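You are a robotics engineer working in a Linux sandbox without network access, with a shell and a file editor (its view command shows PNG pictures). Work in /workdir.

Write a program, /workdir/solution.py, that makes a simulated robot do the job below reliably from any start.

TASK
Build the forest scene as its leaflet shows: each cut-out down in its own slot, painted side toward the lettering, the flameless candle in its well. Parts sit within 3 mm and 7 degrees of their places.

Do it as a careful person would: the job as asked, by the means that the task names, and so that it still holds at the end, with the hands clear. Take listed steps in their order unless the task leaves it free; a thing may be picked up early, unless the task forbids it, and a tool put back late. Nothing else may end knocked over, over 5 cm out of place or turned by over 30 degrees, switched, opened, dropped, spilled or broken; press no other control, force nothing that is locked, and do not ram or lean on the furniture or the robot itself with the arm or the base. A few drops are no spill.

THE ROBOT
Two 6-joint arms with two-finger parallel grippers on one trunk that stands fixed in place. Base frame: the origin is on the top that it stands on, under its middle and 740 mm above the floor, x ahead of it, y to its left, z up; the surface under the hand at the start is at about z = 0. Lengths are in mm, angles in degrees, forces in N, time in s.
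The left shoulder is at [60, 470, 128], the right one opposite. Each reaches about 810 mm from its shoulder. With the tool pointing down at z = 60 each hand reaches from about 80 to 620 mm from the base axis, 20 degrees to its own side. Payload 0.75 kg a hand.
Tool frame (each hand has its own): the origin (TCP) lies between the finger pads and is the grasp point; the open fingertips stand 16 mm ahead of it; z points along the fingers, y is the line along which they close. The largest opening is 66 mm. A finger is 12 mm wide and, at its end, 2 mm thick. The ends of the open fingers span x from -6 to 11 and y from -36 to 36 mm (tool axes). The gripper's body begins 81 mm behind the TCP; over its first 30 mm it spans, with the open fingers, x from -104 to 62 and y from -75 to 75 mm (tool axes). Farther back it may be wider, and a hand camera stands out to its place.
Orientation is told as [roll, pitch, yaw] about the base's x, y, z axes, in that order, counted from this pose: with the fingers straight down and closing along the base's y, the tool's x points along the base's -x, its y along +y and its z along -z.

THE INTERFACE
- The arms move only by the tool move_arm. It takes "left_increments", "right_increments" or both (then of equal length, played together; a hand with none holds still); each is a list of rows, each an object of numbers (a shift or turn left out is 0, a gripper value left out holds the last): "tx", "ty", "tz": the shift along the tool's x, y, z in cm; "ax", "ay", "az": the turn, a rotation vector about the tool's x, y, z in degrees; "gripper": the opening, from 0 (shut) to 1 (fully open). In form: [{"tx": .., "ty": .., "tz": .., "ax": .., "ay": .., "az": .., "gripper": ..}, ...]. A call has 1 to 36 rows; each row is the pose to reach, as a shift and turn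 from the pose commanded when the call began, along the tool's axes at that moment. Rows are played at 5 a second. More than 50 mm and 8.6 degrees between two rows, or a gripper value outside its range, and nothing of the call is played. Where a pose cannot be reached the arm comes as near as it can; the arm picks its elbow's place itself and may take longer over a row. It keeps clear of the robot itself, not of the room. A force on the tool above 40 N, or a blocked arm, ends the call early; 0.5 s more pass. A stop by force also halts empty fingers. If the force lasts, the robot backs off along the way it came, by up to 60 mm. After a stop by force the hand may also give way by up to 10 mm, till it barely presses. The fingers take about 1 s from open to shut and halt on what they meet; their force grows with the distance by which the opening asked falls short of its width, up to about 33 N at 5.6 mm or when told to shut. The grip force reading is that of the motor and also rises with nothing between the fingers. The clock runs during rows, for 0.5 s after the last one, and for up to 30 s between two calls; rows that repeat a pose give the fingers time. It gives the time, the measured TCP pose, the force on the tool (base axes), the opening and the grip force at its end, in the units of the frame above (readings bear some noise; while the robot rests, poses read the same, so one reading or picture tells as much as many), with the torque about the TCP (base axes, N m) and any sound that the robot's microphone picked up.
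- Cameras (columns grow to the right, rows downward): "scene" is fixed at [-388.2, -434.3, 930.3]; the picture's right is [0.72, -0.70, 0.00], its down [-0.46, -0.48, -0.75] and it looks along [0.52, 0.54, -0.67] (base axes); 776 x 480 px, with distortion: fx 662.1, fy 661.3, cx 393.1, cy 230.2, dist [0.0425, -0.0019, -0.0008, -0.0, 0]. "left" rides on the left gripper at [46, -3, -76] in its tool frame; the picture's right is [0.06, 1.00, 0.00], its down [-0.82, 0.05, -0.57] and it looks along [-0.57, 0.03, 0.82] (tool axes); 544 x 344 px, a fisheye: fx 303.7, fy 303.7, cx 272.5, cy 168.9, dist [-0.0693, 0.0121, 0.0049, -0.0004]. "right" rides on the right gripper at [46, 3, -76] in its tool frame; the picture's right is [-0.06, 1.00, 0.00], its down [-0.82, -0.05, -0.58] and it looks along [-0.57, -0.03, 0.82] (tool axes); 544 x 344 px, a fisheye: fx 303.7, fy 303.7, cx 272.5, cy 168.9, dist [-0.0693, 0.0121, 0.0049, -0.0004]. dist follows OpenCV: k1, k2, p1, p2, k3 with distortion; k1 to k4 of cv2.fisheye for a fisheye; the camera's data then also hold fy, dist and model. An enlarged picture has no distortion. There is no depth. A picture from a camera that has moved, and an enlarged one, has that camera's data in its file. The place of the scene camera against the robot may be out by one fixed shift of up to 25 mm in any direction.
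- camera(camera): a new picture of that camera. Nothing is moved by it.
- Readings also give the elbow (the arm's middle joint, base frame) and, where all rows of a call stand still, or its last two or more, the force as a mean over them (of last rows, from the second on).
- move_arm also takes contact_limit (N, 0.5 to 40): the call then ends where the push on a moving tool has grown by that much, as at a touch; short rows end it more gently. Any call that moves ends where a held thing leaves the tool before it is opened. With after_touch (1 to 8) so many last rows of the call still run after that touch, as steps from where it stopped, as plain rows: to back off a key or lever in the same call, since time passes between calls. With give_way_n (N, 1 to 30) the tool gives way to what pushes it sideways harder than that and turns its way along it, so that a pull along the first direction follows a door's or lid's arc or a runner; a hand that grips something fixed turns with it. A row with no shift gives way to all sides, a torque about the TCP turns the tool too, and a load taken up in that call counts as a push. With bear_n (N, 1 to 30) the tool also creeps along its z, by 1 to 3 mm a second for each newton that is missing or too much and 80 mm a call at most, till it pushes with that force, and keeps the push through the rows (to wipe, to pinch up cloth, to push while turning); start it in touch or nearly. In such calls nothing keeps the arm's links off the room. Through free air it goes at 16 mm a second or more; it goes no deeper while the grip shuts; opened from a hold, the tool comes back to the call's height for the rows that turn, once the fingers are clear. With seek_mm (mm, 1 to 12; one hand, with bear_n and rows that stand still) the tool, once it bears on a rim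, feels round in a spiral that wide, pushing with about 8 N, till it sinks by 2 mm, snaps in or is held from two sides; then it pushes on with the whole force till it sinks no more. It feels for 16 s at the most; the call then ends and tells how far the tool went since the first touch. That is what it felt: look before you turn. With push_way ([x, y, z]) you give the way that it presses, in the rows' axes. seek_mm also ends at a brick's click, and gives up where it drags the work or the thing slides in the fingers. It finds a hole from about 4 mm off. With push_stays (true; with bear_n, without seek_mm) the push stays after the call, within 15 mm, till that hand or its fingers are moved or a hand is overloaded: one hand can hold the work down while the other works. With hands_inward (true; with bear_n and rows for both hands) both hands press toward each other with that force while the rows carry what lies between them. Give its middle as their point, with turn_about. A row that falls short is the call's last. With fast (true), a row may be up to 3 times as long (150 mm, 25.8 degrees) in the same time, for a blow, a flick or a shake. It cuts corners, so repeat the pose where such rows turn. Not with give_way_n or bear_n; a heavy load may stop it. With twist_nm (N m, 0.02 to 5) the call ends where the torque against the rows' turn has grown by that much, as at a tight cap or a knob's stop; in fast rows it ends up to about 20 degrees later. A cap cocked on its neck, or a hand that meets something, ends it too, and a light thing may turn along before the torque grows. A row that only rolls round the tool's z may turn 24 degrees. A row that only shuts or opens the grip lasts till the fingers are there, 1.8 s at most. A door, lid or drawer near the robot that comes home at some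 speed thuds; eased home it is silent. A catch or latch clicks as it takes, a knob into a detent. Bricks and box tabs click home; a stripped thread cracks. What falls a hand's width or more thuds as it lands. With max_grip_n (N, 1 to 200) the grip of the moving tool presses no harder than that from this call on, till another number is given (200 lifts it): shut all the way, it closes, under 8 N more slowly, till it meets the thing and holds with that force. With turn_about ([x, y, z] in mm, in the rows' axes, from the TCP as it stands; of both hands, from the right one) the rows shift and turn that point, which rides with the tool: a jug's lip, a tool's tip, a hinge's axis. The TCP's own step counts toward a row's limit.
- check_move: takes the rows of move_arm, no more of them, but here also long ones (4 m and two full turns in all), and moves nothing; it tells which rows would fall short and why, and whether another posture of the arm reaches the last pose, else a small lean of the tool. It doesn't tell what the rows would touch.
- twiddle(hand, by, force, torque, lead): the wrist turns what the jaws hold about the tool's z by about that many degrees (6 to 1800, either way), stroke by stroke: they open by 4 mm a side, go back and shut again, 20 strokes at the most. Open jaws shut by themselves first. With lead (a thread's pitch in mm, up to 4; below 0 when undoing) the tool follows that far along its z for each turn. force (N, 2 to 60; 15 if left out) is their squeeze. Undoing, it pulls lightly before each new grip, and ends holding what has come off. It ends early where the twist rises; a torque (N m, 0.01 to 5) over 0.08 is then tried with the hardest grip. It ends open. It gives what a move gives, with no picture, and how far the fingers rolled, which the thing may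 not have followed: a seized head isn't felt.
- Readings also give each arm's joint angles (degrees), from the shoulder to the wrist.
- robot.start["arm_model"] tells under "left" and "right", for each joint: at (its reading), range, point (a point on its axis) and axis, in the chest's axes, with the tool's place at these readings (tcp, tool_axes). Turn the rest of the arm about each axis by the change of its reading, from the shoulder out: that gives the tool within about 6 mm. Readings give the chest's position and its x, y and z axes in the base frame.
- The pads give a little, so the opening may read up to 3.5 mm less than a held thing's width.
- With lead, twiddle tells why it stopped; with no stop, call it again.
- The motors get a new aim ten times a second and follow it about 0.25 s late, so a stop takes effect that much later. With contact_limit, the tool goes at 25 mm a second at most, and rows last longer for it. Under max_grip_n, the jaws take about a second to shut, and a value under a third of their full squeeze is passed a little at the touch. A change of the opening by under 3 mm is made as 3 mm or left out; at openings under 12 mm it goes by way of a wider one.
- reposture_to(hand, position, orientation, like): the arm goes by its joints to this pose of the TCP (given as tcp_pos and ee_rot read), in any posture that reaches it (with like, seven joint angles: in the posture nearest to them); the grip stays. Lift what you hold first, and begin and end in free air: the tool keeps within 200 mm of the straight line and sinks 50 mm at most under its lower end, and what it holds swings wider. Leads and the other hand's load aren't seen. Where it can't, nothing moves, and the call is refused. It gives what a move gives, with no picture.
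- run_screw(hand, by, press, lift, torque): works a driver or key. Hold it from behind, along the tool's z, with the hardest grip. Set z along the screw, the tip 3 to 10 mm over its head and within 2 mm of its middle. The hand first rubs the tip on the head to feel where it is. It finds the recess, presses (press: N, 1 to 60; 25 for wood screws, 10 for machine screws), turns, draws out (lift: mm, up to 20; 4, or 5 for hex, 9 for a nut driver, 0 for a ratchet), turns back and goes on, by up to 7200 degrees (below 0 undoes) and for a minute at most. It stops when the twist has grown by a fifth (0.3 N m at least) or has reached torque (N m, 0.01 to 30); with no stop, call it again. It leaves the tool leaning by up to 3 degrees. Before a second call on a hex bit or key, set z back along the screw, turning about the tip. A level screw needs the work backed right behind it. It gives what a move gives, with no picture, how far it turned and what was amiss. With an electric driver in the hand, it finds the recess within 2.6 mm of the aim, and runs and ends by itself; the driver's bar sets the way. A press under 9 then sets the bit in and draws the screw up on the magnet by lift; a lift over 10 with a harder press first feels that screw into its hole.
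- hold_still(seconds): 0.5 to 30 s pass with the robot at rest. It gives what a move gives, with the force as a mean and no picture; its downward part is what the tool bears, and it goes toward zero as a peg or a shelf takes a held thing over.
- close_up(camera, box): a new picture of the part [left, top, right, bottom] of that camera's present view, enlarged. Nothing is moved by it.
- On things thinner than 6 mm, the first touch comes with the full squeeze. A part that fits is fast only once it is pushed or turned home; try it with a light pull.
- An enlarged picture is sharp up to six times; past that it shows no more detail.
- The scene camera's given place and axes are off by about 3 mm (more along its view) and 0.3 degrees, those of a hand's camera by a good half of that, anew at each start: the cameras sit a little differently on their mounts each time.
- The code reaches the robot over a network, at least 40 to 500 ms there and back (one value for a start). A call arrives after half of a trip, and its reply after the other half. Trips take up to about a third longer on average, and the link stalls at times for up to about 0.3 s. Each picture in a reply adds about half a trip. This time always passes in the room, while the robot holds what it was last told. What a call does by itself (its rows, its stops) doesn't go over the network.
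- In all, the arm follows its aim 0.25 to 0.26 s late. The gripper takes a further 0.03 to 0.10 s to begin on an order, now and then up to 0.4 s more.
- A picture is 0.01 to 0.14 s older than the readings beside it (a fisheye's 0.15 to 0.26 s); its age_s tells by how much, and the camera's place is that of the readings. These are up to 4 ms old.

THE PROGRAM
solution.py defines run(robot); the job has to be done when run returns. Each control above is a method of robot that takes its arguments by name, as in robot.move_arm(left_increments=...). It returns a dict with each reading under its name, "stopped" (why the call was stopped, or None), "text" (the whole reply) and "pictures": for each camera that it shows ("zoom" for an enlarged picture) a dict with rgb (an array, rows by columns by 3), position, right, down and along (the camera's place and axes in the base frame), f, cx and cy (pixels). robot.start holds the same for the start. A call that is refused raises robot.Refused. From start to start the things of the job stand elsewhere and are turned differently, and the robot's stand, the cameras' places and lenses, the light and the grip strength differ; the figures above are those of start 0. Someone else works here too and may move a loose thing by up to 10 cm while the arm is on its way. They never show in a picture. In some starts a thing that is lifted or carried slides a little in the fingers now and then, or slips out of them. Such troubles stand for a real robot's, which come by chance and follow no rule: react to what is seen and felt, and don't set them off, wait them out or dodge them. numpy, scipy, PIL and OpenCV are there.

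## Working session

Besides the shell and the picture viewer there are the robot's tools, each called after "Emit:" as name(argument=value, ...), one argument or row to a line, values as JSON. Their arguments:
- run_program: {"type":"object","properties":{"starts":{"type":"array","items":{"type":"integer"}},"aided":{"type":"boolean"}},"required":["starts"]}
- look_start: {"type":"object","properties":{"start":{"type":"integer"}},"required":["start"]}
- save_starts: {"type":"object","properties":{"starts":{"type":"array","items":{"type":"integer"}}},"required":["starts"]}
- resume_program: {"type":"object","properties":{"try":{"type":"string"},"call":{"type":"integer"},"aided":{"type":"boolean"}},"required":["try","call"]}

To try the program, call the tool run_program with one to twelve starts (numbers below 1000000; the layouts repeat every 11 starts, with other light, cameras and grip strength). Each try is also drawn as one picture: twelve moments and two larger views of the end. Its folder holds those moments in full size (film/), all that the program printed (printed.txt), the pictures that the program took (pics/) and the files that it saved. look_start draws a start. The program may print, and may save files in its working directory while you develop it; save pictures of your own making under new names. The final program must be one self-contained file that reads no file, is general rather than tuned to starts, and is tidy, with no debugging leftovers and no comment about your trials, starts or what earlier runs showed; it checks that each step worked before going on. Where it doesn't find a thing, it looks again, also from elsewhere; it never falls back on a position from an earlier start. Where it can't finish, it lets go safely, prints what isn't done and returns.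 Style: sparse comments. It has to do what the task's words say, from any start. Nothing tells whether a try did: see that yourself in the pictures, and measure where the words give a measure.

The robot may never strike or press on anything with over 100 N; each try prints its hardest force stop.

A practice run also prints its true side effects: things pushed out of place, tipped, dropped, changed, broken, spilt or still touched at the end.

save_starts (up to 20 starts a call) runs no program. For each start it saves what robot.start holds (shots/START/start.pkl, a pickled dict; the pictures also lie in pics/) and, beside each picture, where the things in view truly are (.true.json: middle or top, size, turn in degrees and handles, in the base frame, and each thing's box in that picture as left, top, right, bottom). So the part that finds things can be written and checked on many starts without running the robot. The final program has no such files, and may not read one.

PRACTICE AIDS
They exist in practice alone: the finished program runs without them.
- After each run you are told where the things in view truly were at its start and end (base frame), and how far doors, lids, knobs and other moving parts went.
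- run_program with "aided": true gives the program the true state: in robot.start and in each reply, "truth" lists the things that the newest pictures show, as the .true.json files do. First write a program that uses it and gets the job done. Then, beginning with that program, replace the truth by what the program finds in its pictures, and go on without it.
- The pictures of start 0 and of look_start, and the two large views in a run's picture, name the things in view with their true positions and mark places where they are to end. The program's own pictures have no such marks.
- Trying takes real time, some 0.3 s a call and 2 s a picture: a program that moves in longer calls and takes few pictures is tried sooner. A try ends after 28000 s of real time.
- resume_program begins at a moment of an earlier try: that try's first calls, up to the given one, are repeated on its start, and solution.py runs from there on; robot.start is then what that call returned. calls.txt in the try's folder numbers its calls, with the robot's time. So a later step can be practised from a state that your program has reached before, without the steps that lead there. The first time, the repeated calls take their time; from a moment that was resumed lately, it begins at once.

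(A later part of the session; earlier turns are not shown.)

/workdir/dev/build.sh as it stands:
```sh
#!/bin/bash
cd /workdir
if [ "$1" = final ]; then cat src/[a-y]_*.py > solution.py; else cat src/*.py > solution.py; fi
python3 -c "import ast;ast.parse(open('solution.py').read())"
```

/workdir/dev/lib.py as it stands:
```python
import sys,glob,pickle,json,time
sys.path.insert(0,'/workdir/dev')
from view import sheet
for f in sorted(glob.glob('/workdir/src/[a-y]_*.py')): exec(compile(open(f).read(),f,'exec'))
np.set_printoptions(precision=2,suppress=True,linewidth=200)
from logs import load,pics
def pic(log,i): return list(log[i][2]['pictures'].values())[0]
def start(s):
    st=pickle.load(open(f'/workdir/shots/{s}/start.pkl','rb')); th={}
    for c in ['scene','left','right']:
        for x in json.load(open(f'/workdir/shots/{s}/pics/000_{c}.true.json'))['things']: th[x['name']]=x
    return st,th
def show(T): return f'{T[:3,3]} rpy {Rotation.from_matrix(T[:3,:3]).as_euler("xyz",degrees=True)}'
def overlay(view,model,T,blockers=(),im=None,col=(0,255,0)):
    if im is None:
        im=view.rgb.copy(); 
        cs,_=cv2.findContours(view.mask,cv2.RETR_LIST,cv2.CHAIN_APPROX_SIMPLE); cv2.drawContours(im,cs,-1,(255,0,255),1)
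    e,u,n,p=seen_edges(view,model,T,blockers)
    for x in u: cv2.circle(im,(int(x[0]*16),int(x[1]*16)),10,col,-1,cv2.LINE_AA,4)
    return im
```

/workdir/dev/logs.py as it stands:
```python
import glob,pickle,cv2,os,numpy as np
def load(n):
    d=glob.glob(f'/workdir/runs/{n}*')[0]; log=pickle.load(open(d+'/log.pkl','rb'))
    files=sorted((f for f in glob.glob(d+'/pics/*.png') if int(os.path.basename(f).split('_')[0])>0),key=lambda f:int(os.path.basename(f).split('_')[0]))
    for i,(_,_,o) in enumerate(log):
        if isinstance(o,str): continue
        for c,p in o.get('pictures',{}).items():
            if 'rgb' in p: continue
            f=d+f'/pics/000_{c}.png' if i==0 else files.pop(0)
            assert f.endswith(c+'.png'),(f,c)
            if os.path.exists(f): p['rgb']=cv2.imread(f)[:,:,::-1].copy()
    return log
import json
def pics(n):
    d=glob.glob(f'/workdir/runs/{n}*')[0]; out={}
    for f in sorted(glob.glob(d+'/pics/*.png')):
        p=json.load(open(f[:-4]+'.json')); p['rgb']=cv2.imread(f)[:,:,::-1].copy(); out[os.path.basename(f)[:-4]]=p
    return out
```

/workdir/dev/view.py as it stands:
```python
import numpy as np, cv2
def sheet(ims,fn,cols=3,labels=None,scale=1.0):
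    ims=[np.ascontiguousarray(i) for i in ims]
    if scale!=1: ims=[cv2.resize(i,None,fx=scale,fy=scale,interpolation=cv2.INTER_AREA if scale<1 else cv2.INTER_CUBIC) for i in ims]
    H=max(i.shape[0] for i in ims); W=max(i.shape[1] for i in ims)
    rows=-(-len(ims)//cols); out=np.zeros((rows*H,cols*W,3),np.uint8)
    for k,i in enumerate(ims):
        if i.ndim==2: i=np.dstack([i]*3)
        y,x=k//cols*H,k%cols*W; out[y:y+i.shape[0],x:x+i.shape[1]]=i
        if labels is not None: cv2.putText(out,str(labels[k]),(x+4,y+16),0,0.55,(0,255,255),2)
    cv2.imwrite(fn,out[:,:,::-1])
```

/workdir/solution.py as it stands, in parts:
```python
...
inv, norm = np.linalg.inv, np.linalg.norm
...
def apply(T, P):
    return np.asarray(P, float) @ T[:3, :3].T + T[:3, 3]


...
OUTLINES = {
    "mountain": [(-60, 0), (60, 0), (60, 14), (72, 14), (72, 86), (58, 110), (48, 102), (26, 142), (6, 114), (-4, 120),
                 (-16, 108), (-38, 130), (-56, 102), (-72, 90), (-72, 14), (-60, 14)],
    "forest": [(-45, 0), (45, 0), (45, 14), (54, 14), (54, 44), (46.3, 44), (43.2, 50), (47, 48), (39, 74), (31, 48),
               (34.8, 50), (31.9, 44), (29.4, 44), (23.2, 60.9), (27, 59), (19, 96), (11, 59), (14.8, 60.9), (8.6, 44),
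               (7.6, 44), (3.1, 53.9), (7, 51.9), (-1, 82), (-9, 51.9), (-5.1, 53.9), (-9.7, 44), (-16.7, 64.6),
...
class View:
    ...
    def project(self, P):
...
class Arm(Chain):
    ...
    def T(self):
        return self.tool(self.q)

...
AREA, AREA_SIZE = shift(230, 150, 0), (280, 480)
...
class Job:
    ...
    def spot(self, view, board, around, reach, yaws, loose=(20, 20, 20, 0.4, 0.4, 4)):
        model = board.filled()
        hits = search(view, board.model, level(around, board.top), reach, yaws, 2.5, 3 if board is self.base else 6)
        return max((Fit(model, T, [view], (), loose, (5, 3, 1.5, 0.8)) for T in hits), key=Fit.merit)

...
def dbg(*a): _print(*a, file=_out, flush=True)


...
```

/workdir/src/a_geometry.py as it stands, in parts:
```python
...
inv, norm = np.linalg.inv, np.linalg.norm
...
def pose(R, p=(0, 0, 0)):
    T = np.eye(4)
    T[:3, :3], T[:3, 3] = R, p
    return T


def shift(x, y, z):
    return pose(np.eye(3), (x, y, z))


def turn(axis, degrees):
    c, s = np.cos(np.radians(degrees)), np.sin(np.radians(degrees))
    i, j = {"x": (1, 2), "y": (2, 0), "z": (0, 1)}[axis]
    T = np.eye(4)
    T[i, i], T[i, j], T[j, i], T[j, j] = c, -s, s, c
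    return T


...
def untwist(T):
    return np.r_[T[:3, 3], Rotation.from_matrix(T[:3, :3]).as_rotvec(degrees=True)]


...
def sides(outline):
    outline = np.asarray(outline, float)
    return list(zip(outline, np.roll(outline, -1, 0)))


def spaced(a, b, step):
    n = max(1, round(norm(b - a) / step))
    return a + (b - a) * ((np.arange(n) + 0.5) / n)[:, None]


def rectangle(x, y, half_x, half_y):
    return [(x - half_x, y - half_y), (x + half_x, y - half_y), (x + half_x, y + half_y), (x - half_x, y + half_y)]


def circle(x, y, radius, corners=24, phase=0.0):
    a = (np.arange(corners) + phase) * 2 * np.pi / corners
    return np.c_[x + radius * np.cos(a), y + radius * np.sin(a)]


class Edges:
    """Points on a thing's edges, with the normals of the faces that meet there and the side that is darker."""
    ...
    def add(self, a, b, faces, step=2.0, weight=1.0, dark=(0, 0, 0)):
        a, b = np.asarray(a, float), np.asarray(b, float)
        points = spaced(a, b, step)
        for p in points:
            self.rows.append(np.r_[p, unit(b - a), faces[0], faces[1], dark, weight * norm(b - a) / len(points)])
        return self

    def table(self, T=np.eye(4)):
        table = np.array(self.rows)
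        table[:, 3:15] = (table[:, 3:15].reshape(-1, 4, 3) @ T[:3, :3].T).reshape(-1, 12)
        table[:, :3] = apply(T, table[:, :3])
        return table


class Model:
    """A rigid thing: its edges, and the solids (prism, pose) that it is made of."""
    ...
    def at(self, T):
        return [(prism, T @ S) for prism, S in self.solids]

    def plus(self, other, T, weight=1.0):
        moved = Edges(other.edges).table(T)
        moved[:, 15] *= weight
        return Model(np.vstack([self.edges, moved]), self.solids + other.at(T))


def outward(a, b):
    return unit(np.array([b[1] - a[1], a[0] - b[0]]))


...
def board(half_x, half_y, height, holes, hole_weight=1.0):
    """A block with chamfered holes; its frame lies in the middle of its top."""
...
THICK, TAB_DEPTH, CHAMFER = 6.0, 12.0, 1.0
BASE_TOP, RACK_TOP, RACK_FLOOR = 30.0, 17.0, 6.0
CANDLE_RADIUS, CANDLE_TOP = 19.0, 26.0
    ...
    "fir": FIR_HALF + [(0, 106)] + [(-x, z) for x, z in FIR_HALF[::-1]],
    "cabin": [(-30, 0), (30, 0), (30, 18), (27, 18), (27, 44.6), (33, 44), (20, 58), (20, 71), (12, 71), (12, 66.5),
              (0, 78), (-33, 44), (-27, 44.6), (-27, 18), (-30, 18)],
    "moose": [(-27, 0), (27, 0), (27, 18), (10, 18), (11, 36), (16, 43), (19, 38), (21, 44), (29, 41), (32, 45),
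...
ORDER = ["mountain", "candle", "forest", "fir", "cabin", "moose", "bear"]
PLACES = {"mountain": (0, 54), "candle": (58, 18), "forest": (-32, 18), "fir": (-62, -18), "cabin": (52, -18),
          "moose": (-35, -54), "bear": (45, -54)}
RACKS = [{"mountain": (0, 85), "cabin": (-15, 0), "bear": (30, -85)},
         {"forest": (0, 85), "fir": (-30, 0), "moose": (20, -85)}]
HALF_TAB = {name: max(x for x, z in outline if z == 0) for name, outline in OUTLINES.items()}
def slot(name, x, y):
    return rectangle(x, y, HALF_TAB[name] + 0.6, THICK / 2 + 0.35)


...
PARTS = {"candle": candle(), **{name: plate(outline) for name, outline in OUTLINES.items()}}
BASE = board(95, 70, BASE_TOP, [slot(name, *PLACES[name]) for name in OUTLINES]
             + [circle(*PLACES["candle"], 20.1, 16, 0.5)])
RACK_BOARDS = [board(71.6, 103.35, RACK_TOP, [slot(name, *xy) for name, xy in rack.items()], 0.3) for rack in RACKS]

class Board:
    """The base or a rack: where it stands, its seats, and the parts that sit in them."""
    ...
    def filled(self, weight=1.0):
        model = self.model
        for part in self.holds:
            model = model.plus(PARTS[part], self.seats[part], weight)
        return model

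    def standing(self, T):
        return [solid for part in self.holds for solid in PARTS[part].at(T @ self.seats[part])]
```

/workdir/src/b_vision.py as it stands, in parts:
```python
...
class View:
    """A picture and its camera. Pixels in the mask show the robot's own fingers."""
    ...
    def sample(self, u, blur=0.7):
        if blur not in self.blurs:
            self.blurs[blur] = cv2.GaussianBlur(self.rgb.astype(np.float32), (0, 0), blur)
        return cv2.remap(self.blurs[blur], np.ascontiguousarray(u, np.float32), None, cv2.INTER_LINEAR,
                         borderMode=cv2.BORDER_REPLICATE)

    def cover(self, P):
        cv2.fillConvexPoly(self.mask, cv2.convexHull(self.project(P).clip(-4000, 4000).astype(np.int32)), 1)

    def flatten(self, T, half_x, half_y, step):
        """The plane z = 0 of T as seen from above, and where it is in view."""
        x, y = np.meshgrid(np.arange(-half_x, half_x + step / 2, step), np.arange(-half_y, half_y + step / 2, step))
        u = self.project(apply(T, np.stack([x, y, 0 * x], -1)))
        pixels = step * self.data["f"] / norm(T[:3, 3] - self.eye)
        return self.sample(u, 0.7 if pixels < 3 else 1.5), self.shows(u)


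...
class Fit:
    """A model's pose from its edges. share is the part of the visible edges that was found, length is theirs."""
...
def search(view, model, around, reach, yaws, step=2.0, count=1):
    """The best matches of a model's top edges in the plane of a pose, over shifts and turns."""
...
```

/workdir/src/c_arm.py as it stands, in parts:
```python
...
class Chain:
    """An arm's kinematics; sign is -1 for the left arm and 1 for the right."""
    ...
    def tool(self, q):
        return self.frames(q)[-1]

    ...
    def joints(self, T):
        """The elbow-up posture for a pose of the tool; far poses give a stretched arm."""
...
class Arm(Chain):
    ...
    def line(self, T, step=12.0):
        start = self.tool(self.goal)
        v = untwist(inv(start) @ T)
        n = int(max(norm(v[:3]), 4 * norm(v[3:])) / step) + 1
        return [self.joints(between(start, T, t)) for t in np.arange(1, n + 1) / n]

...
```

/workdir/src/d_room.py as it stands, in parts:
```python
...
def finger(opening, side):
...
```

View /tmp/a.png

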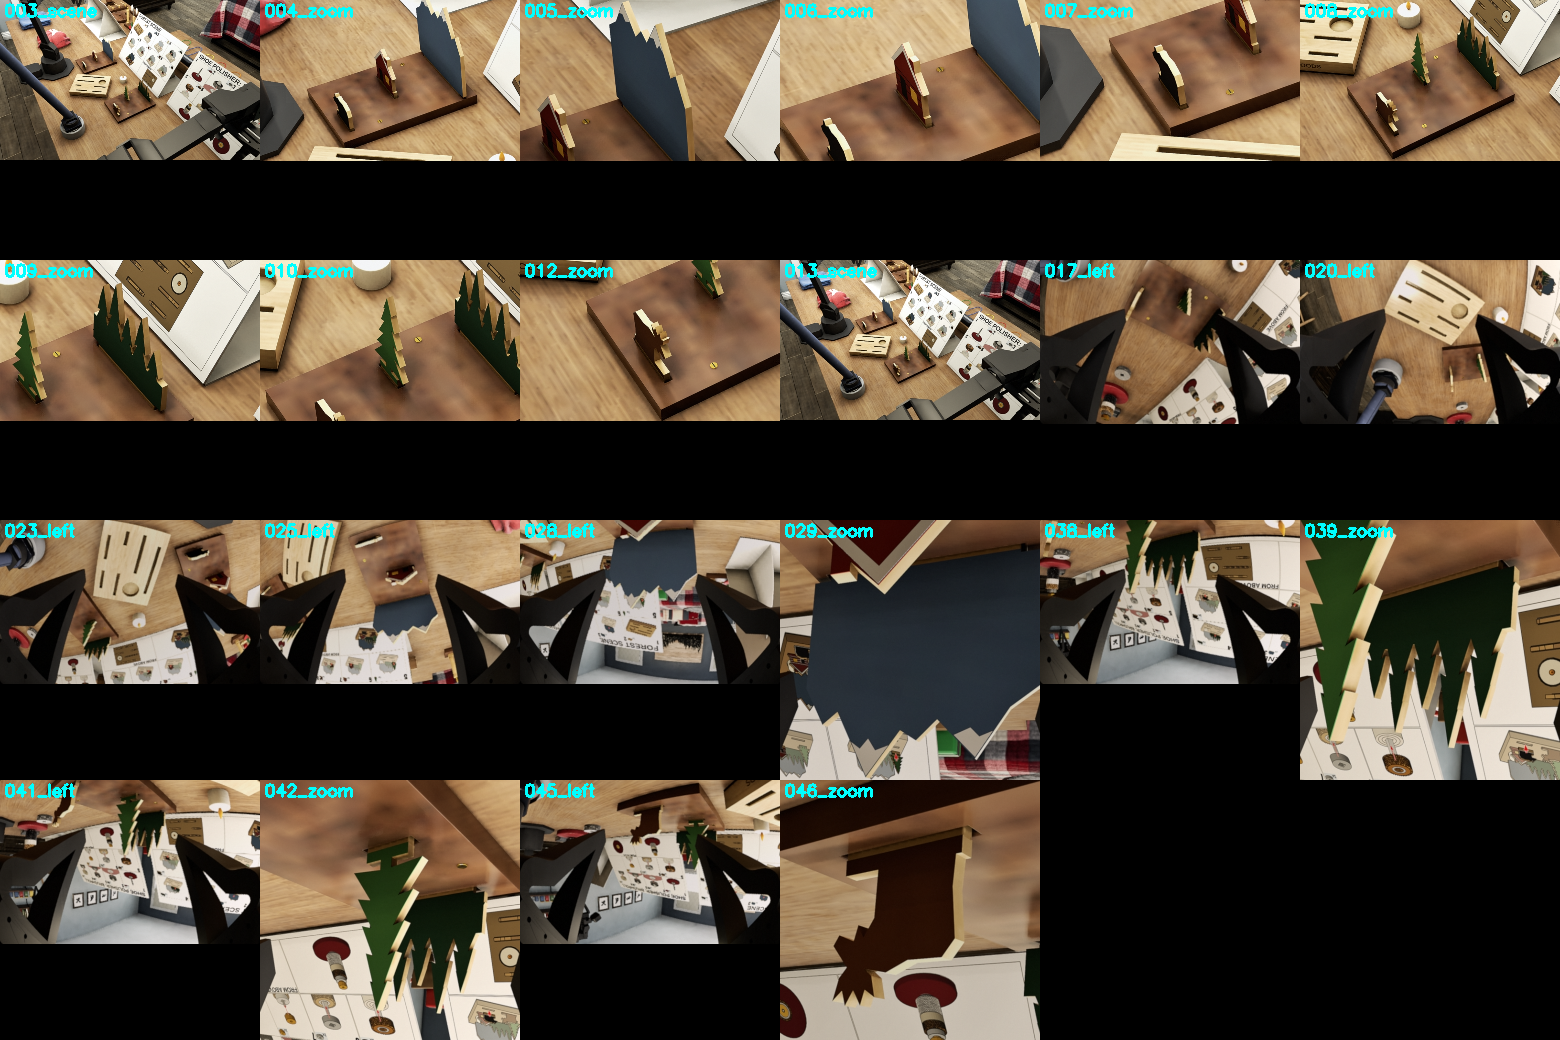

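```bash
cd /workdir && tail -2 runs/010_start4/calls.txt; cat > /tmp/cap.py <<'E'


def _work(self):
    scene = self.scene()
    fit = self.spot(scene, self.base, AREA, AREA_SIZE, range(0, 360, 4))
    def cu(P, r):
        u = scene.project(P); r = r * scene.data['f'] / norm(P - scene.eye)
        self.robot.close_up(camera='scene', box=[float(x) for x in (u[0] - r * 1.6, u[1] - r, u[0] + r * 1.6, u[1] + r)])
    cu(fit.T[:3, 3] + [0, 0, 30], 110)
    for name in ('cabin', 'bear', 'moose', 'fir', 'forest'):
        cu(apply(fit.T @ self.base.seats[name], (0, 0, max(z for x, z in OUTLINES[name]) / 2)), 55)
    dbg(repr(fit.T.tolist()))
Job.work = _work
E
dev/build.sh; cat /tmp/cap.py >> solution.py
```

```text
251 400.4 s move_arm
252 400.6 s camera
```

Emit:
resume_program(
  try="010_start4",
  call=252,
)

```text
start 4: the program ran to its end; ended at 405 s after 7 calls; force stops 0; side effects: none; picture: runs/015_start4/film.png
truly, at the start (base frame, mm): slotted scene base middle [177.0, 212.0, 15.0], turned -38.0 degrees; mountain cut-out middle [375.0, 400.0, 77.0], turned -90.0 degrees; forest cut-out middle [375.0, 0.0, 58.0], turned -90.0 degrees; fir cut-out middle [290.0, 30.0, 59.0], turned -90.0 degrees; cabin cut-out middle [290.0, 415.0, 45.0], turned -90.0 degrees; moose cut-out middle [205.0, -22.0, 41.0], turned -90.0 degrees; bear cut-out middle [205.0, 372.0, 30.0], turned -90.0 degrees; flameless candle middle [347.0, 166.0, 23.0], turned -108.0 degrees; brass thumb nut middle [250.0, -441.0, 124.0], turned -69.0 degrees; clamping flange middle [250.0, -441.0, 109.0], turned -90.0 degrees; tan bristle ring middle [250.0, -440.0, 94.0], turned -90.0 degrees; buff middle [250.0, -440.0, 76.0], turned -90.0 degrees; black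 bristle ring middle [250.0, -441.0, 58.0], turned -90.0 degrees; black bristle ring middle [250.0, -441.0, 40.0], turned -90.0 degrees; brushroll stand middle [250.0, -441.0, 65.0], turned -90.0 degrees; brushroll leaflet middle [544.0, -300.0, 133.0], turned -90.0 degrees
truly, at the end (base frame, mm): slotted scene base middle [177.0, 212.0, 15.0], turned -38.0 degrees; mountain cut-out middle [210.0, 255.0, 95.0], turned -37.0 degrees; forest cut-out middle [163.0, 246.0, 70.0], turned -37.0 degrees; fir cut-out middle [117.0, 236.0, 71.0], turned -38.0 degrees; cabin cut-out middle [207.0, 166.0, 57.0], turned -38.0 degrees; moose cut-out middle [119.0, 189.0, 53.0], turned -38.0 degrees; bear cut-out middle [179.0, 143.0, 42.0], turned -38.0 degrees; flameless candle middle [234.0, 191.0, 41.0], turned 65.0 degrees; brass thumb nut middle [250.0, -441.0, 124.0], turned -69.0 degrees; clamping flange middle [250.0, -441.0, 109.0], turned -90.0 degrees; tan bristle ring middle [250.0, -440.0, 94.0], turned -90.0 degrees; buff middle [250.0, -440.0, 76.0], turned -90.0 degrees; black bristle ring middle [250.0, -441.0, 58.0], turned -90.0 degrees; black bristle ring middle [250.0, -441.0, 40.0], turned -90.0 degrees; brushroll stand middle [250.0, -441.0, 65.0], turned -90.0 degrees; brushroll leaflet middle [544.0, -300.0, 133.0], turned -90.0 degrees
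cpu 2.223381546
```

```bash
cd /workdir && cat > dev/outl.py <<'E'
exec(open('/workdir/dev/lib.py').read())
P=pics('015_start4'); K=[k for k in P if 'zoom' in k]
T=np.array(eval(open('/workdir/runs/015_start4/debug.txt').read().strip().split('\n')[-1]))
b=Board('base',BASE,30,PLACES,12,ORDER[1:])
V=[View(P[k]) for k in K]
f=Fit(BASE,T,V,b.standing(T)+PARTS['mountain'].at(T@b.seats['mountain']),(5,1)); print(f.share,show(f.T)); T=f.T
def rect(v,Tp,name,S=9,y=-3):
    o=np.array(OUTLINES[name]); lo=np.floor(o.min(0))-4; hi=o.max(0)+4
    x,z=np.meshgrid(np.arange(lo[0],hi[0],1/S),np.arange(hi[1],lo[1],-1/S))
    im=v.sample(v.project(apply(Tp,np.stack([x,0*x+y,z],-1))),0.3)
    im=(255*(im/255)**0.55).astype(np.uint8)
    pt=lambda p:(int(round((p[0]-lo[0])*S)),int(round((hi[1]-p[1])*S)))
    for gx in range(-80,81,10): cv2.putText(im,str(gx),(pt((gx,0))[0]-8,12),0,0.4,(255,255,0),1); cv2.line(im,(pt((gx,0))[0],14),(pt((gx,0))[0],22),(255,255,0))
    for gz in range(0,150,10): cv2.putText(im,str(gz),(0,pt((0,gz))[1]+4),0,0.4,(255,255,0),1); cv2.line(im,(20,pt((0,gz))[1]),(28,pt((0,gz))[1]),(255,255,0))
    for a,c in sides(o):
        for p in spaced(a,c,1.0): cv2.circle(im,pt(p),1,(0,255,255),-1)
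        cv2.circle(im,pt(a),3,(255,0,255),1)
    return im
if __name__=='__main__':
  ims=[]
  for name,v in zip(('cabin','bear','moose'),V[1:]):
    S=T@b.seats[name]
    f=Fit(PARTS[name],S,[v],BASE.at(T),(0.5,0.3,0.05,1,0.05,0.3),(0.7,0.3,0.15)); print(name,f.share,untwist(inv(S)@f.T))
    ims.append(rect(v,f.T,name))
  sheet(ims,'/tmp/a.png',3)
E
python3 dev/outl.py; ls runs/015_start4
```

```text
0.9930933939534885 [162.63 210.35  27.86] rpy [  0.08  -0.11 -37.62]
cabin 0.9368460216887132 [-0.41  0.16  0.01 -0.25  0.01 -0.07]
bear 0.8832341494669395 [ 0.59  0.11  0.   -0.77  0.01  0.06]
moose 0.9447667854088476 [ 0.43  0.24  0.01 -0.03 -0.   -0.05]
calls.txt
debug.txt
film
film.png
log.pkl
pics
printed.txt
solution.py
```

View /tmp/a.png

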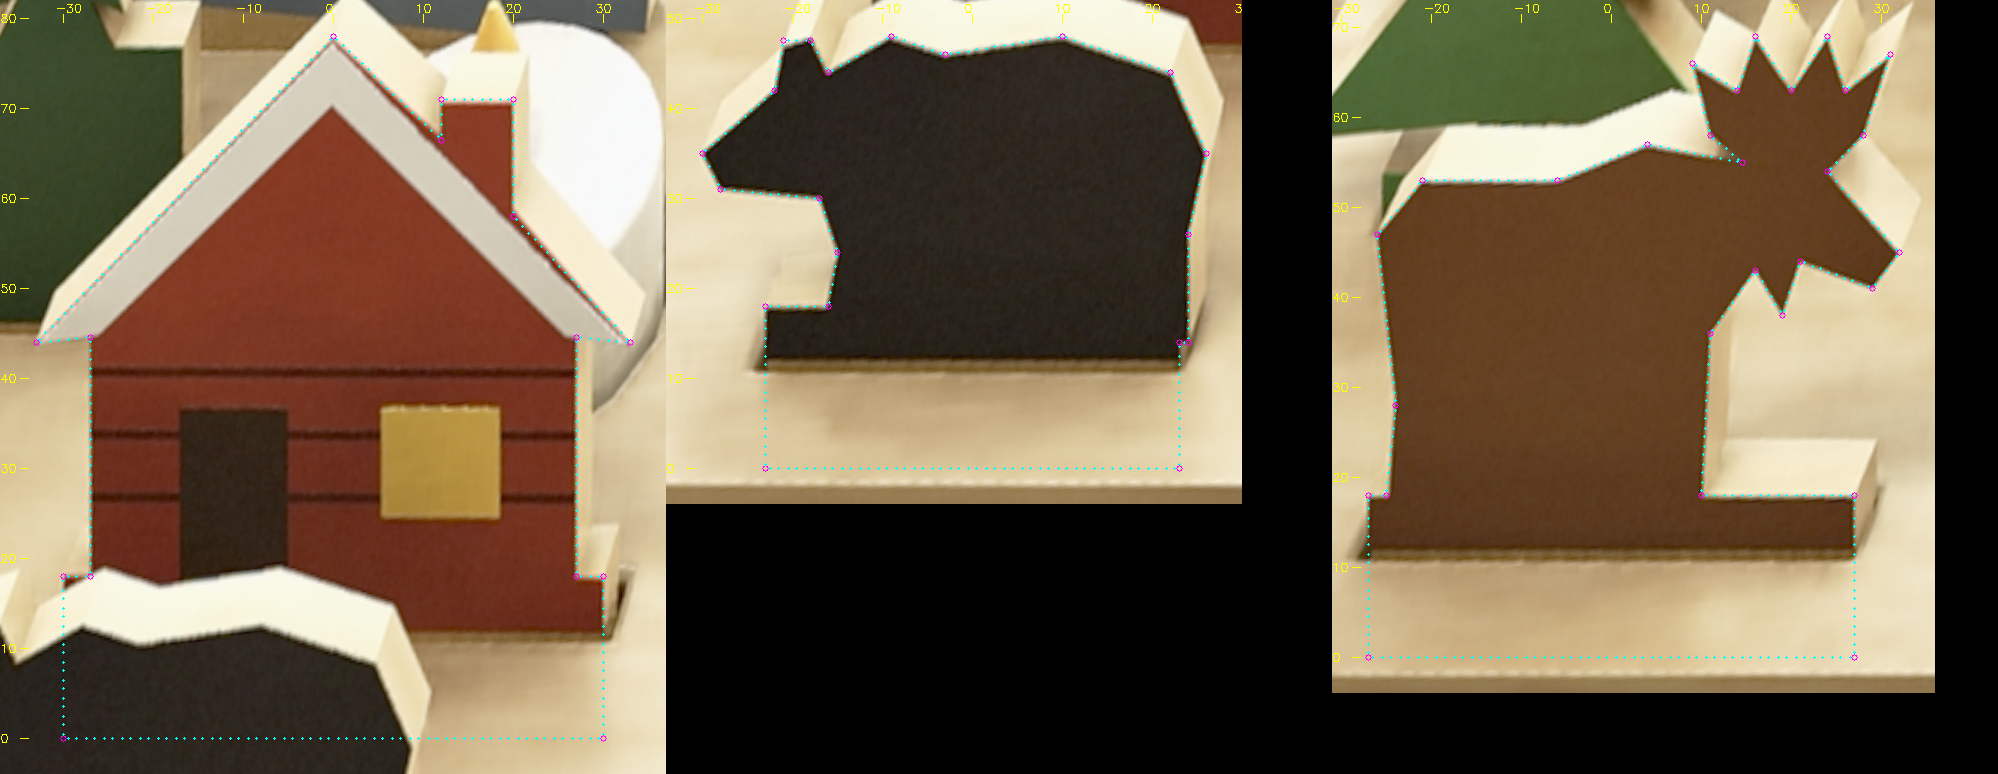

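```bash
cd /workdir && cat > /tmp/o.py <<'E'
exec(open('/workdir/dev/lib.py').read())
P=pics('011_start6'); Q=pics('011_start0')
K=[(P,'025_zoom'),(P,'031_zoom'),(P,'095_zoom'),(P,'101_zoom'),(P,'138_zoom'),(P,'144_zoom'),(P,'169_zoom'),(P,'178_zoom'),(P,'211_zoom'),(P,'217_zoom'),(P,'244_zoom'),(P,'252_zoom'),(Q,'230_zoom')]
sheet([(255*(p[k]['rgb'][:,205:345]/255)**0.7).astype(np.uint8) for p,k in K],'/tmp/a.png',13,[k[:3] for p,k in K],1.1)
np.set_printoptions(linewidth=250)
for p,k,r in [(P,'178_zoom',200),(P,'169_zoom',200),(P,'031_zoom',150),(P,'217_zoom',200)]:
    print(k,p[k]['rgb'].shape,p[k]['f']); row=p[k]['rgb'][r-3:r+4].mean(0)
    g=norm(np.diff(row,axis=0),axis=1); print([(i,int(g[i])) for i in range(200,360) if g[i]>12 and g[i]>=g[i-1] and g[i]>g[i+1]])
E
python3 /tmp/o.py
```

```text
178_zoom (544, 544, 3) 813.7
[(253, 28), (256, 94), (317, 96), (322, 149)]
169_zoom (544, 544, 3) 813.7
[(244, 21), (250, 21), (256, 142), (320, 125), (323, 121), (325, 172)]
031_zoom (544, 544, 3) 813.7
[(247, 132)]
217_zoom (544, 544, 3) 813.7
[]
```

View /tmp/a.png

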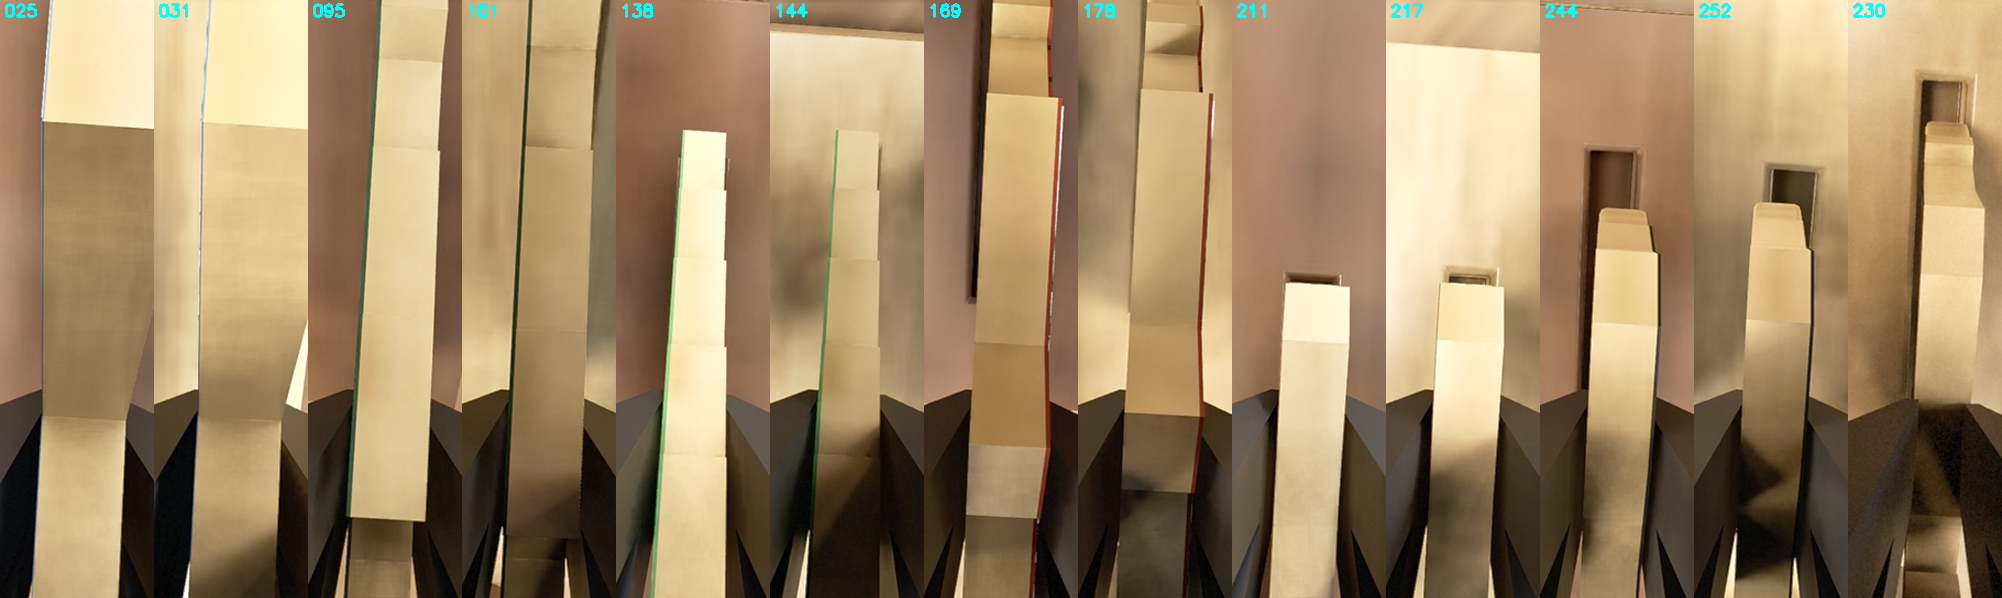

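```bash
cd /workdir && cat > /tmp/o.py <<'E'
exec(open('/workdir/dev/lib.py').read())
P=pics('014_start4')
sc=View(P['003_scene'])
def mk(k,hx,hy,top,w=1):
    m=board(hx,hy,top,[slot(n,*xy) for n,xy in RACKS[k].items()],w)
    return Board('r',m,top,RACKS[k],top-6,RACKS[k])
ims=[]
for k,keys in enumerate((['004_zoom','005_zoom','006_zoom','007_zoom'],['008_zoom','009_zoom','010_zoom','012_zoom'])):
    V=[View(P[x]) for x in keys]
    b=mk(k,71.6,103.35,17)
    T=max((Fit(b.filled(),T,[sc],(),(20,20,20,.4,.4,4),(5,3,1.5,.8)) for T in search(sc,b.model,shift(230,150,17),(280,480),range(0,360,4),2.5,6)),key=Fit.merit).T
    T=Fit(b.filled(),T,V,(),(10,1),(2,1,.5,.25)).T
    for hx,hy,top in [(71.6,103.35,t) for t in (16.5,17,17.5,18,18.5)]+[(x,103.35,18) for x in (71,71.3,72,72.3)]+[(71.6,y,18) for y in (102.6,103,103.7,104)]:
        b=mk(k,hx,hy,top); f=Fit(b.filled(),T@shift(0,0,top-17),V,(),(10,1),(.7,.3,.15)); print(k,hx,hy,top,round(f.share,3),show(f.T))
    b=mk(k,71.6,103.35,18); f=Fit(b.filled(),T@shift(0,0,1),V,(),(10,1),(.7,.3,.15))
    ims.append(overlay(V[3],b.filled(),f.T))
sheet(ims,'/tmp/a.png',2,None,1.25)
E
python3 /tmp/o.py
```

```text
0 71.6 103.35 16.5 0.807 [275.87 398.4   14.55] rpy [ -0.01  -0.04 -89.96]
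0 71.6 103.35 17 0.788 [275.76 398.08  15.05] rpy [ -0.07  -0.23 -89.94]
0 71.6 103.35 17.5 0.751 [275.73 397.92  15.41] rpy [ -0.13  -0.43 -89.93]
0 71.6 103.35 18 0.713 [275.71 397.71  15.81] rpy [ -0.16  -0.62 -89.93]
0 71.6 103.35 18.5 0.73 [275.76 396.52  17.38] rpy [  0.22  -1.03 -90.09]
0 71 103.35 18 0.701 [275.84 397.76  16.08] rpy [  0.    -0.44 -89.98]
0 71.3 103.35 18 0.707 [275.76 397.77  15.91] rpy [ -0.1   -0.54 -89.94]
0 72 103.35 18 0.715 [275.67 397.6   15.71] rpy [ -0.19  -0.72 -89.92]
0 72.3 103.35 18 0.72 [275.65 397.5   15.67] rpy [ -0.21  -0.79 -89.93]
0 71.6 102.6 18 0.68 [275.65 397.02  16.52] rpy [  0.02  -0.71 -89.97]
0 71.6 103 18 0.707 [275.73 397.78  15.75] rpy [ -0.16  -0.62 -89.93]
0 71.6 103.7 18 0.717 [275.72 397.73  15.8 ] rpy [ -0.15  -0.62 -89.93]
0 71.6 104 18 0.72 [275.73 397.8   15.72] rpy [ -0.17  -0.62 -89.92]
1 71.6 103.35 16.5 0.815 [274.87  -3.27  16.58] rpy [ -0.07  -0.02 -89.91]
1 71.6 103.35 17 0.793 [274.87  -3.43  17.08] rpy [ -0.06  -0.17 -89.91]
1 71.6 103.35 17.5 0.784 [274.98  -3.49  17.48] rpy [  0.02  -0.33 -89.94]
1 71.6 103.35 18 0.777 [275.15  -3.42  17.71] rpy [  0.06  -0.48 -89.97]
1 71.6 103.35 18.5 0.791 [275.6   -3.01  17.48] rpy [  0.19  -0.64 -90.06]
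1 71 103.35 18 0.784 [275.13  -3.24  17.77] rpy [  0.06  -0.26 -89.96]
1 71.3 103.35 18 0.783 [275.14  -3.33  17.74] rpy [  0.06  -0.37 -89.97]
1 72 103.35 18 0.764 [275.19  -3.53  17.6 ] rpy [  0.07  -0.64 -89.98]
1 72.3 103.35 18 0.744 [275.25  -3.56  17.44] rpy [  0.07  -0.77 -90.  ]
1 71.6 102.6 18 0.782 [275.08  -3.63  17.96] rpy [  0.1   -0.52 -89.97]
1 71.6 103 18 0.78 [275.12  -3.51  17.82] rpy [  0.08  -0.5  -89.97]
1 71.6 103.7 18 0.775 [275.15  -3.41  17.69] rpy [  0.06  -0.48 -89.97]
1 71.6 104 18 0.776 [275.13  -3.48  17.79] rpy [  0.08  -0.49 -89.97]
```

View /tmp/a.png

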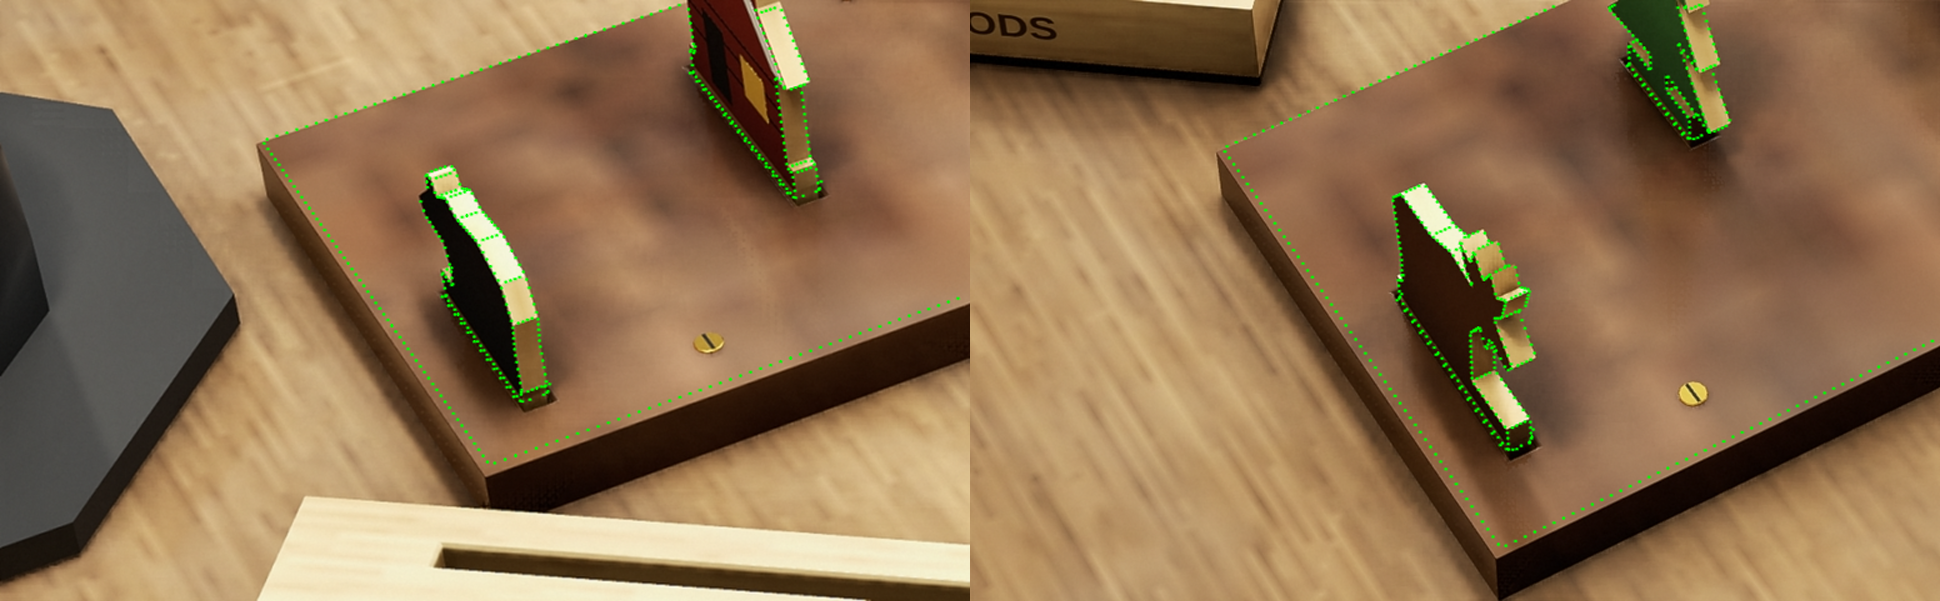

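```bash
cd /workdir && cat > /tmp/o.py <<'E'
exec(open('/workdir/dev/lib.py').read())
P=pics('014_start4')
sc=View(P['003_scene'])
def mk(k,hx,hy,top,w=0.01):
    m=board(hx,hy,top,[slot(n,*xy) for n,xy in RACKS[k].items()],w)
    return Board('r',m,top,RACKS[k],top-6,RACKS[k])
ims=[]
for k,keys in enumerate((['004_zoom','005_zoom','006_zoom','007_zoom'],['008_zoom','009_zoom','010_zoom','012_zoom'])):
    V=[View(P[x]) for x in keys]
    b=mk(k,71.6,103.35,17)
    T=max((Fit(b.filled(),T,[sc],(),(20,20,20,.4,.4,4),(5,3,1.5,.8)) for T in search(sc,b.model,shift(230,150,17),(280,480),range(0,360,4),2.5,6)),key=Fit.merit).T
    T=Fit(b.filled(),T,V,(),(10,1),(2,1,.5,.25)).T@shift(0,0,-11)
    m=Model(np.zeros((0,16)),[])
    for n,xy in RACKS[k].items(): m=m.plus(PARTS[n],shift(*xy,0))
    f=Fit(m,T,V,b.model.at(T@shift(0,0,11)),(10,1),(1,.5,.25,.15)); T=f.T; print('pieces',f.share,show(T),np.sqrt(np.diag(f.cov)))
    for n,xy in RACKS[k].items():
        g=Fit(PARTS[n],T@shift(*xy,0),V,b.model.at(T@shift(0,0,11))+[s for o,q in RACKS[k].items() if o!=n for s in PARTS[o].at(T@shift(*q,0))],(1,1,.01,.01,.01,.01),(.5,.25,.15)); print(n,round(g.share,2),untwist(inv(T@shift(*xy,0))@g.T)[:3])
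    for top in (13,14,15,16,17):
        out=[]
        for a,c in sides(rectangle(0,0,71.6,103.35)):
            e=Model(Edges().add(np.r_[a,0],np.r_[c,0],((0,0,1),(0,0,1))).table(),[])
            n=outward(a,c); S=T@shift(0,0,top)
            g=Fit(e,S,V,m.at(T),(5*abs(n[0])+1e-3,5*abs(n[1])+1e-3,1e-3,1e-3,1e-3,1e-3),(2,1,.5,.25))
            out.append((n.round().tolist(),round(float(a@n+untwist(inv(S)@g.T)[:2]@n),2),round(g.share,2)))
        print(top,out)
    for top in (15,):
      for v in V[:1]:
        im=v.flatten(T@shift(0,0,top),85,115,0.25)[0].astype(np.uint8)
        ims.append((255*(im/255)**0.6).astype(np.uint8))
        for n,xy in RACKS[k].items():
            cv2.polylines(ims[-1],[((np.array(slot(n,*xy))+[85,115])*4).astype(np.int32)],True,(0,255,0),1)
sheet(ims,'/tmp/a.png',2)
E
python3 /tmp/o.py
```

```text
pieces 0.9497844853238226 [276.03 398.44   4.1 ] rpy [  0.09  -0.   -89.99] [0.22 0.08 0.15 0.02 0.04 0.02]
mountain 0.99 [ 0.06 -0.04  0.  ]
cabin 0.94 [-0.03  0.07  0.  ]
bear 0.9 [-0.03 -0.02  0.  ]
13 [([0.0, -1.0], 105.95, np.float64(0.99)), ([1.0, 0.0], 76.18, np.float64(1.0)), ([0.0, 1.0], 103.0, np.float64(0.98)), ([-1.0, 0.0], 68.11, np.float64(1.0))]
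14 [([0.0, -1.0], 106.28, np.float64(0.99)), ([1.0, 0.0], 77.36, np.float64(1.0)), ([0.0, 1.0], 102.41, np.float64(0.98)), ([-1.0, 0.0], 66.76, np.float64(1.0))]
15 [([0.0, -1.0], 106.61, np.float64(0.98)), ([1.0, 0.0], 78.53, np.float64(1.0)), ([0.0, 1.0], 101.83, np.float64(1.0)), ([-1.0, 0.0], 65.41, np.float64(1.0))]
16 [([0.0, -1.0], 106.93, np.float64(0.98)), ([1.0, 0.0], 79.71, np.float64(0.99)), ([0.0, 1.0], 101.26, np.float64(1.0)), ([-1.0, 0.0], 64.05, np.float64(1.0))]
17 [([0.0, -1.0], 107.26, np.float64(0.97)), ([1.0, 0.0], 80.89, np.float64(0.99)), ([0.0, 1.0], 100.67, np.float64(1.0)), ([-1.0, 0.0], 62.7, np.float64(1.0))]
pieces 0.928866721551204 [275.09  -3.09   5.82] rpy [  0.02  -0.05 -89.95] [0.15 0.09 0.17 0.02 0.03 0.02]
forest 0.94 [-0.04  0.    0.  ]
fir 0.91 [0.07 0.01 0.  ]
moose 0.96 [ 0.   -0.01  0.  ]
13 [([0.0, -1.0], 105.78, np.float64(0.98)), ([1.0, 0.0], 74.51, np.float64(1.0)), ([0.0, 1.0], 104.75, np.float64(0.88)), ([-1.0, 0.0], 69.53, np.float64(0.99))]
14 [([0.0, -1.0], 106.11, np.float64(0.98)), ([1.0, 0.0], 75.2, np.float64(1.0)), ([0.0, 1.0], 104.2, np.float64(0.89)), ([-1.0, 0.0], 68.67, np.float64(1.0))]
15 [([0.0, -1.0], 106.44, np.float64(0.97)), ([1.0, 0.0], 75.89, np.float64(0.99)), ([0.0, 1.0], 103.64, np.float64(0.95)), ([-1.0, 0.0], 67.79, np.float64(0.99))]
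16 [([0.0, -1.0], 106.76, np.float64(0.96)), ([1.0, 0.0], 76.58, np.float64(0.99)), ([0.0, 1.0], 102.97, np.float64(0.91)), ([-1.0, 0.0], 66.93, np.float64(0.99))]
17 [([0.0, -1.0], 107.09, np.float64(0.96)), ([1.0, 0.0], 77.26, np.float64(0.99)), ([0.0, 1.0], 102.45, np.float64(0.88)), ([-1.0, 0.0], 66.07, np.float64(0.99))]
```

View /tmp/a.png

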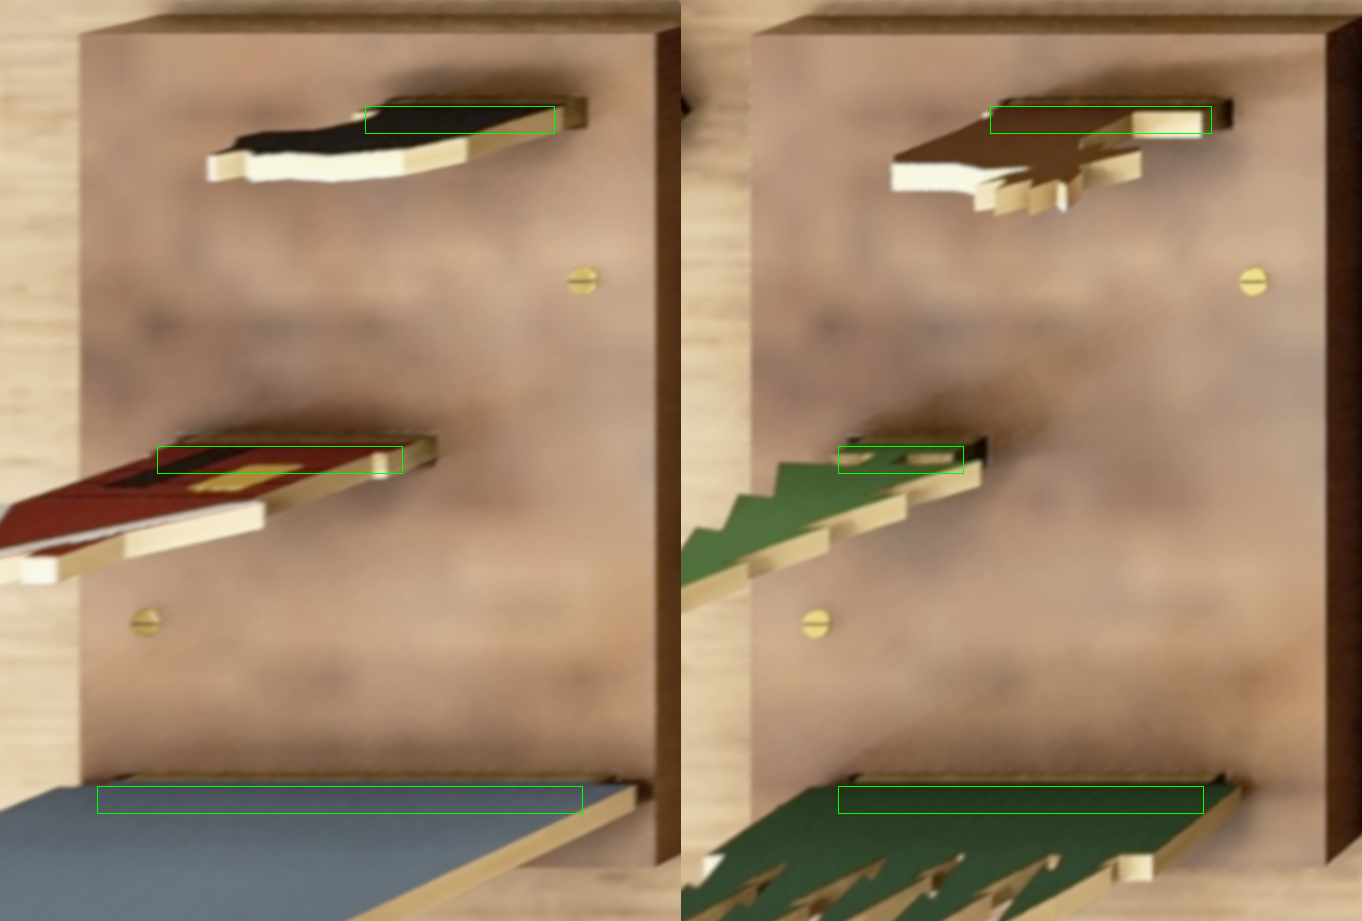

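```bash
cd /workdir && python3 - <<'E'
s=open('src/a_geometry.py').read()
s=s.replace("BASE_TOP, RACK_TOP, RACK_FLOOR = 30.0, 17.0, 6.0","BASE_TOP, RACK_TOP, RACK_FLOOR = 30.0, 16.0, 6.0").replace("board(71.6, 103.35,","board(72, 105,")
s=s.replace("(27, 44.6), (33, 44)","(27, 44.3), (33, 44)").replace("(-27, 44.6)","(-27, 44.3)")
open('src/a_geometry.py','w').write(s)
E
cat > /tmp/o.py <<'E'
exec(open('/workdir/dev/lib.py').read())
P=pics('011_start6')
ims=[]
ch=Chain(-1); off=np.array([0,.07,.02,1.36,-2.28,.3])
mount=pose(Rotation.from_euler("xyz", (-35.12, -0.03, 86.54), degrees=True).as_matrix(),(46.65, -3.43, -76.9))
def V(k):
    v=View(P[k]); t=v.T@inv(mount); return View(P[k],ch.tool(ch.joints(t)+off)@inv(t))
for keys,k,T,holds in ((['200_left'],1,shift(294,-3,16)@turn('z',-89.5),['moose']),(['236_left'],0,shift(297,397,16)@turn('z',-89.5),['bear']),(['160_left'],0,shift(297,397,16)@turn('z',-89.5),['bear','cabin']),(['130_left'],1,shift(294,-3,16)@turn('z',-89.5),['moose','fir'])):
    v=[V(x) for x in keys]
    for w in v:
        for side in (-1,1):
            Pf=finger(31,side); w.cover(apply(w.T@inv(mount),np.vstack([Pf[Pf[:,2]>-46],[(20,side*90,-50),(-60,side*90,-50),(-60,side*16,-50)]])))
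    b=Board('r',RACK_BOARDS[k],16,RACKS[k],10,holds)
    f=Fit(b.filled(),T,v,(),(5,1.5)); print(keys,f.share,show(f.T))
    ims.append(overlay(v[0],b.filled(),f.T))
    for cx,cy in ((.6,.35),(1,.35),(.6,.6),(1,.6),(1,1),(.3,.35)):
        m=board(72,105,16,[rectangle(*xy,HALF_TAB[n]+cx,3+cy) for n,xy in RACKS[k].items()],1)
        b=Board('r',m,16,RACKS[k],10,holds); g=Fit(b.filled(),f.T,v,(),(5,1.5),(.5,.25,.15)); print('  ',cx,cy,round(g.share,3))
sheet(ims,'/tmp/a.png',2,None,1.7)
E
python3 /tmp/o.py
```

```text
['200_left'] 0.87116154689927 [293.92  -2.42  15.71] rpy [  0.59   0.03 -89.57]
   0.6 0.35 0.84
   1 0.35 0.841
   0.6 0.6 0.79
   1 0.6 0.793
   1 1 0.742
   0.3 0.35 0.839
['236_left'] 0.8393460946378337 [297.7  397.68  16.54] rpy [ -0.05  -0.08 -89.51]
   0.6 0.35 0.788
   1 0.35 0.8
   0.6 0.6 0.792
   1 0.6 0.8
   1 1 0.833
   0.3 0.35 0.786
['160_left'] 0.9019848989673822 [298.78 395.97  15.75] rpy [  0.22  -0.05 -89.39]
   0.6 0.35 0.837
   1 0.35 0.841
   0.6 0.6 0.883
   1 0.6 0.884
   1 1 0.913
   0.3 0.35 0.836
['130_left'] 0.8368456685719647 [294.88  -2.88  16.28] rpy [  0.72   0.17 -89.14]
   0.6 0.35 0.762
   1 0.35 0.766
   0.6 0.6 0.788
   1 0.6 0.79
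   1 1 0.773
   0.3 0.35 0.76
```

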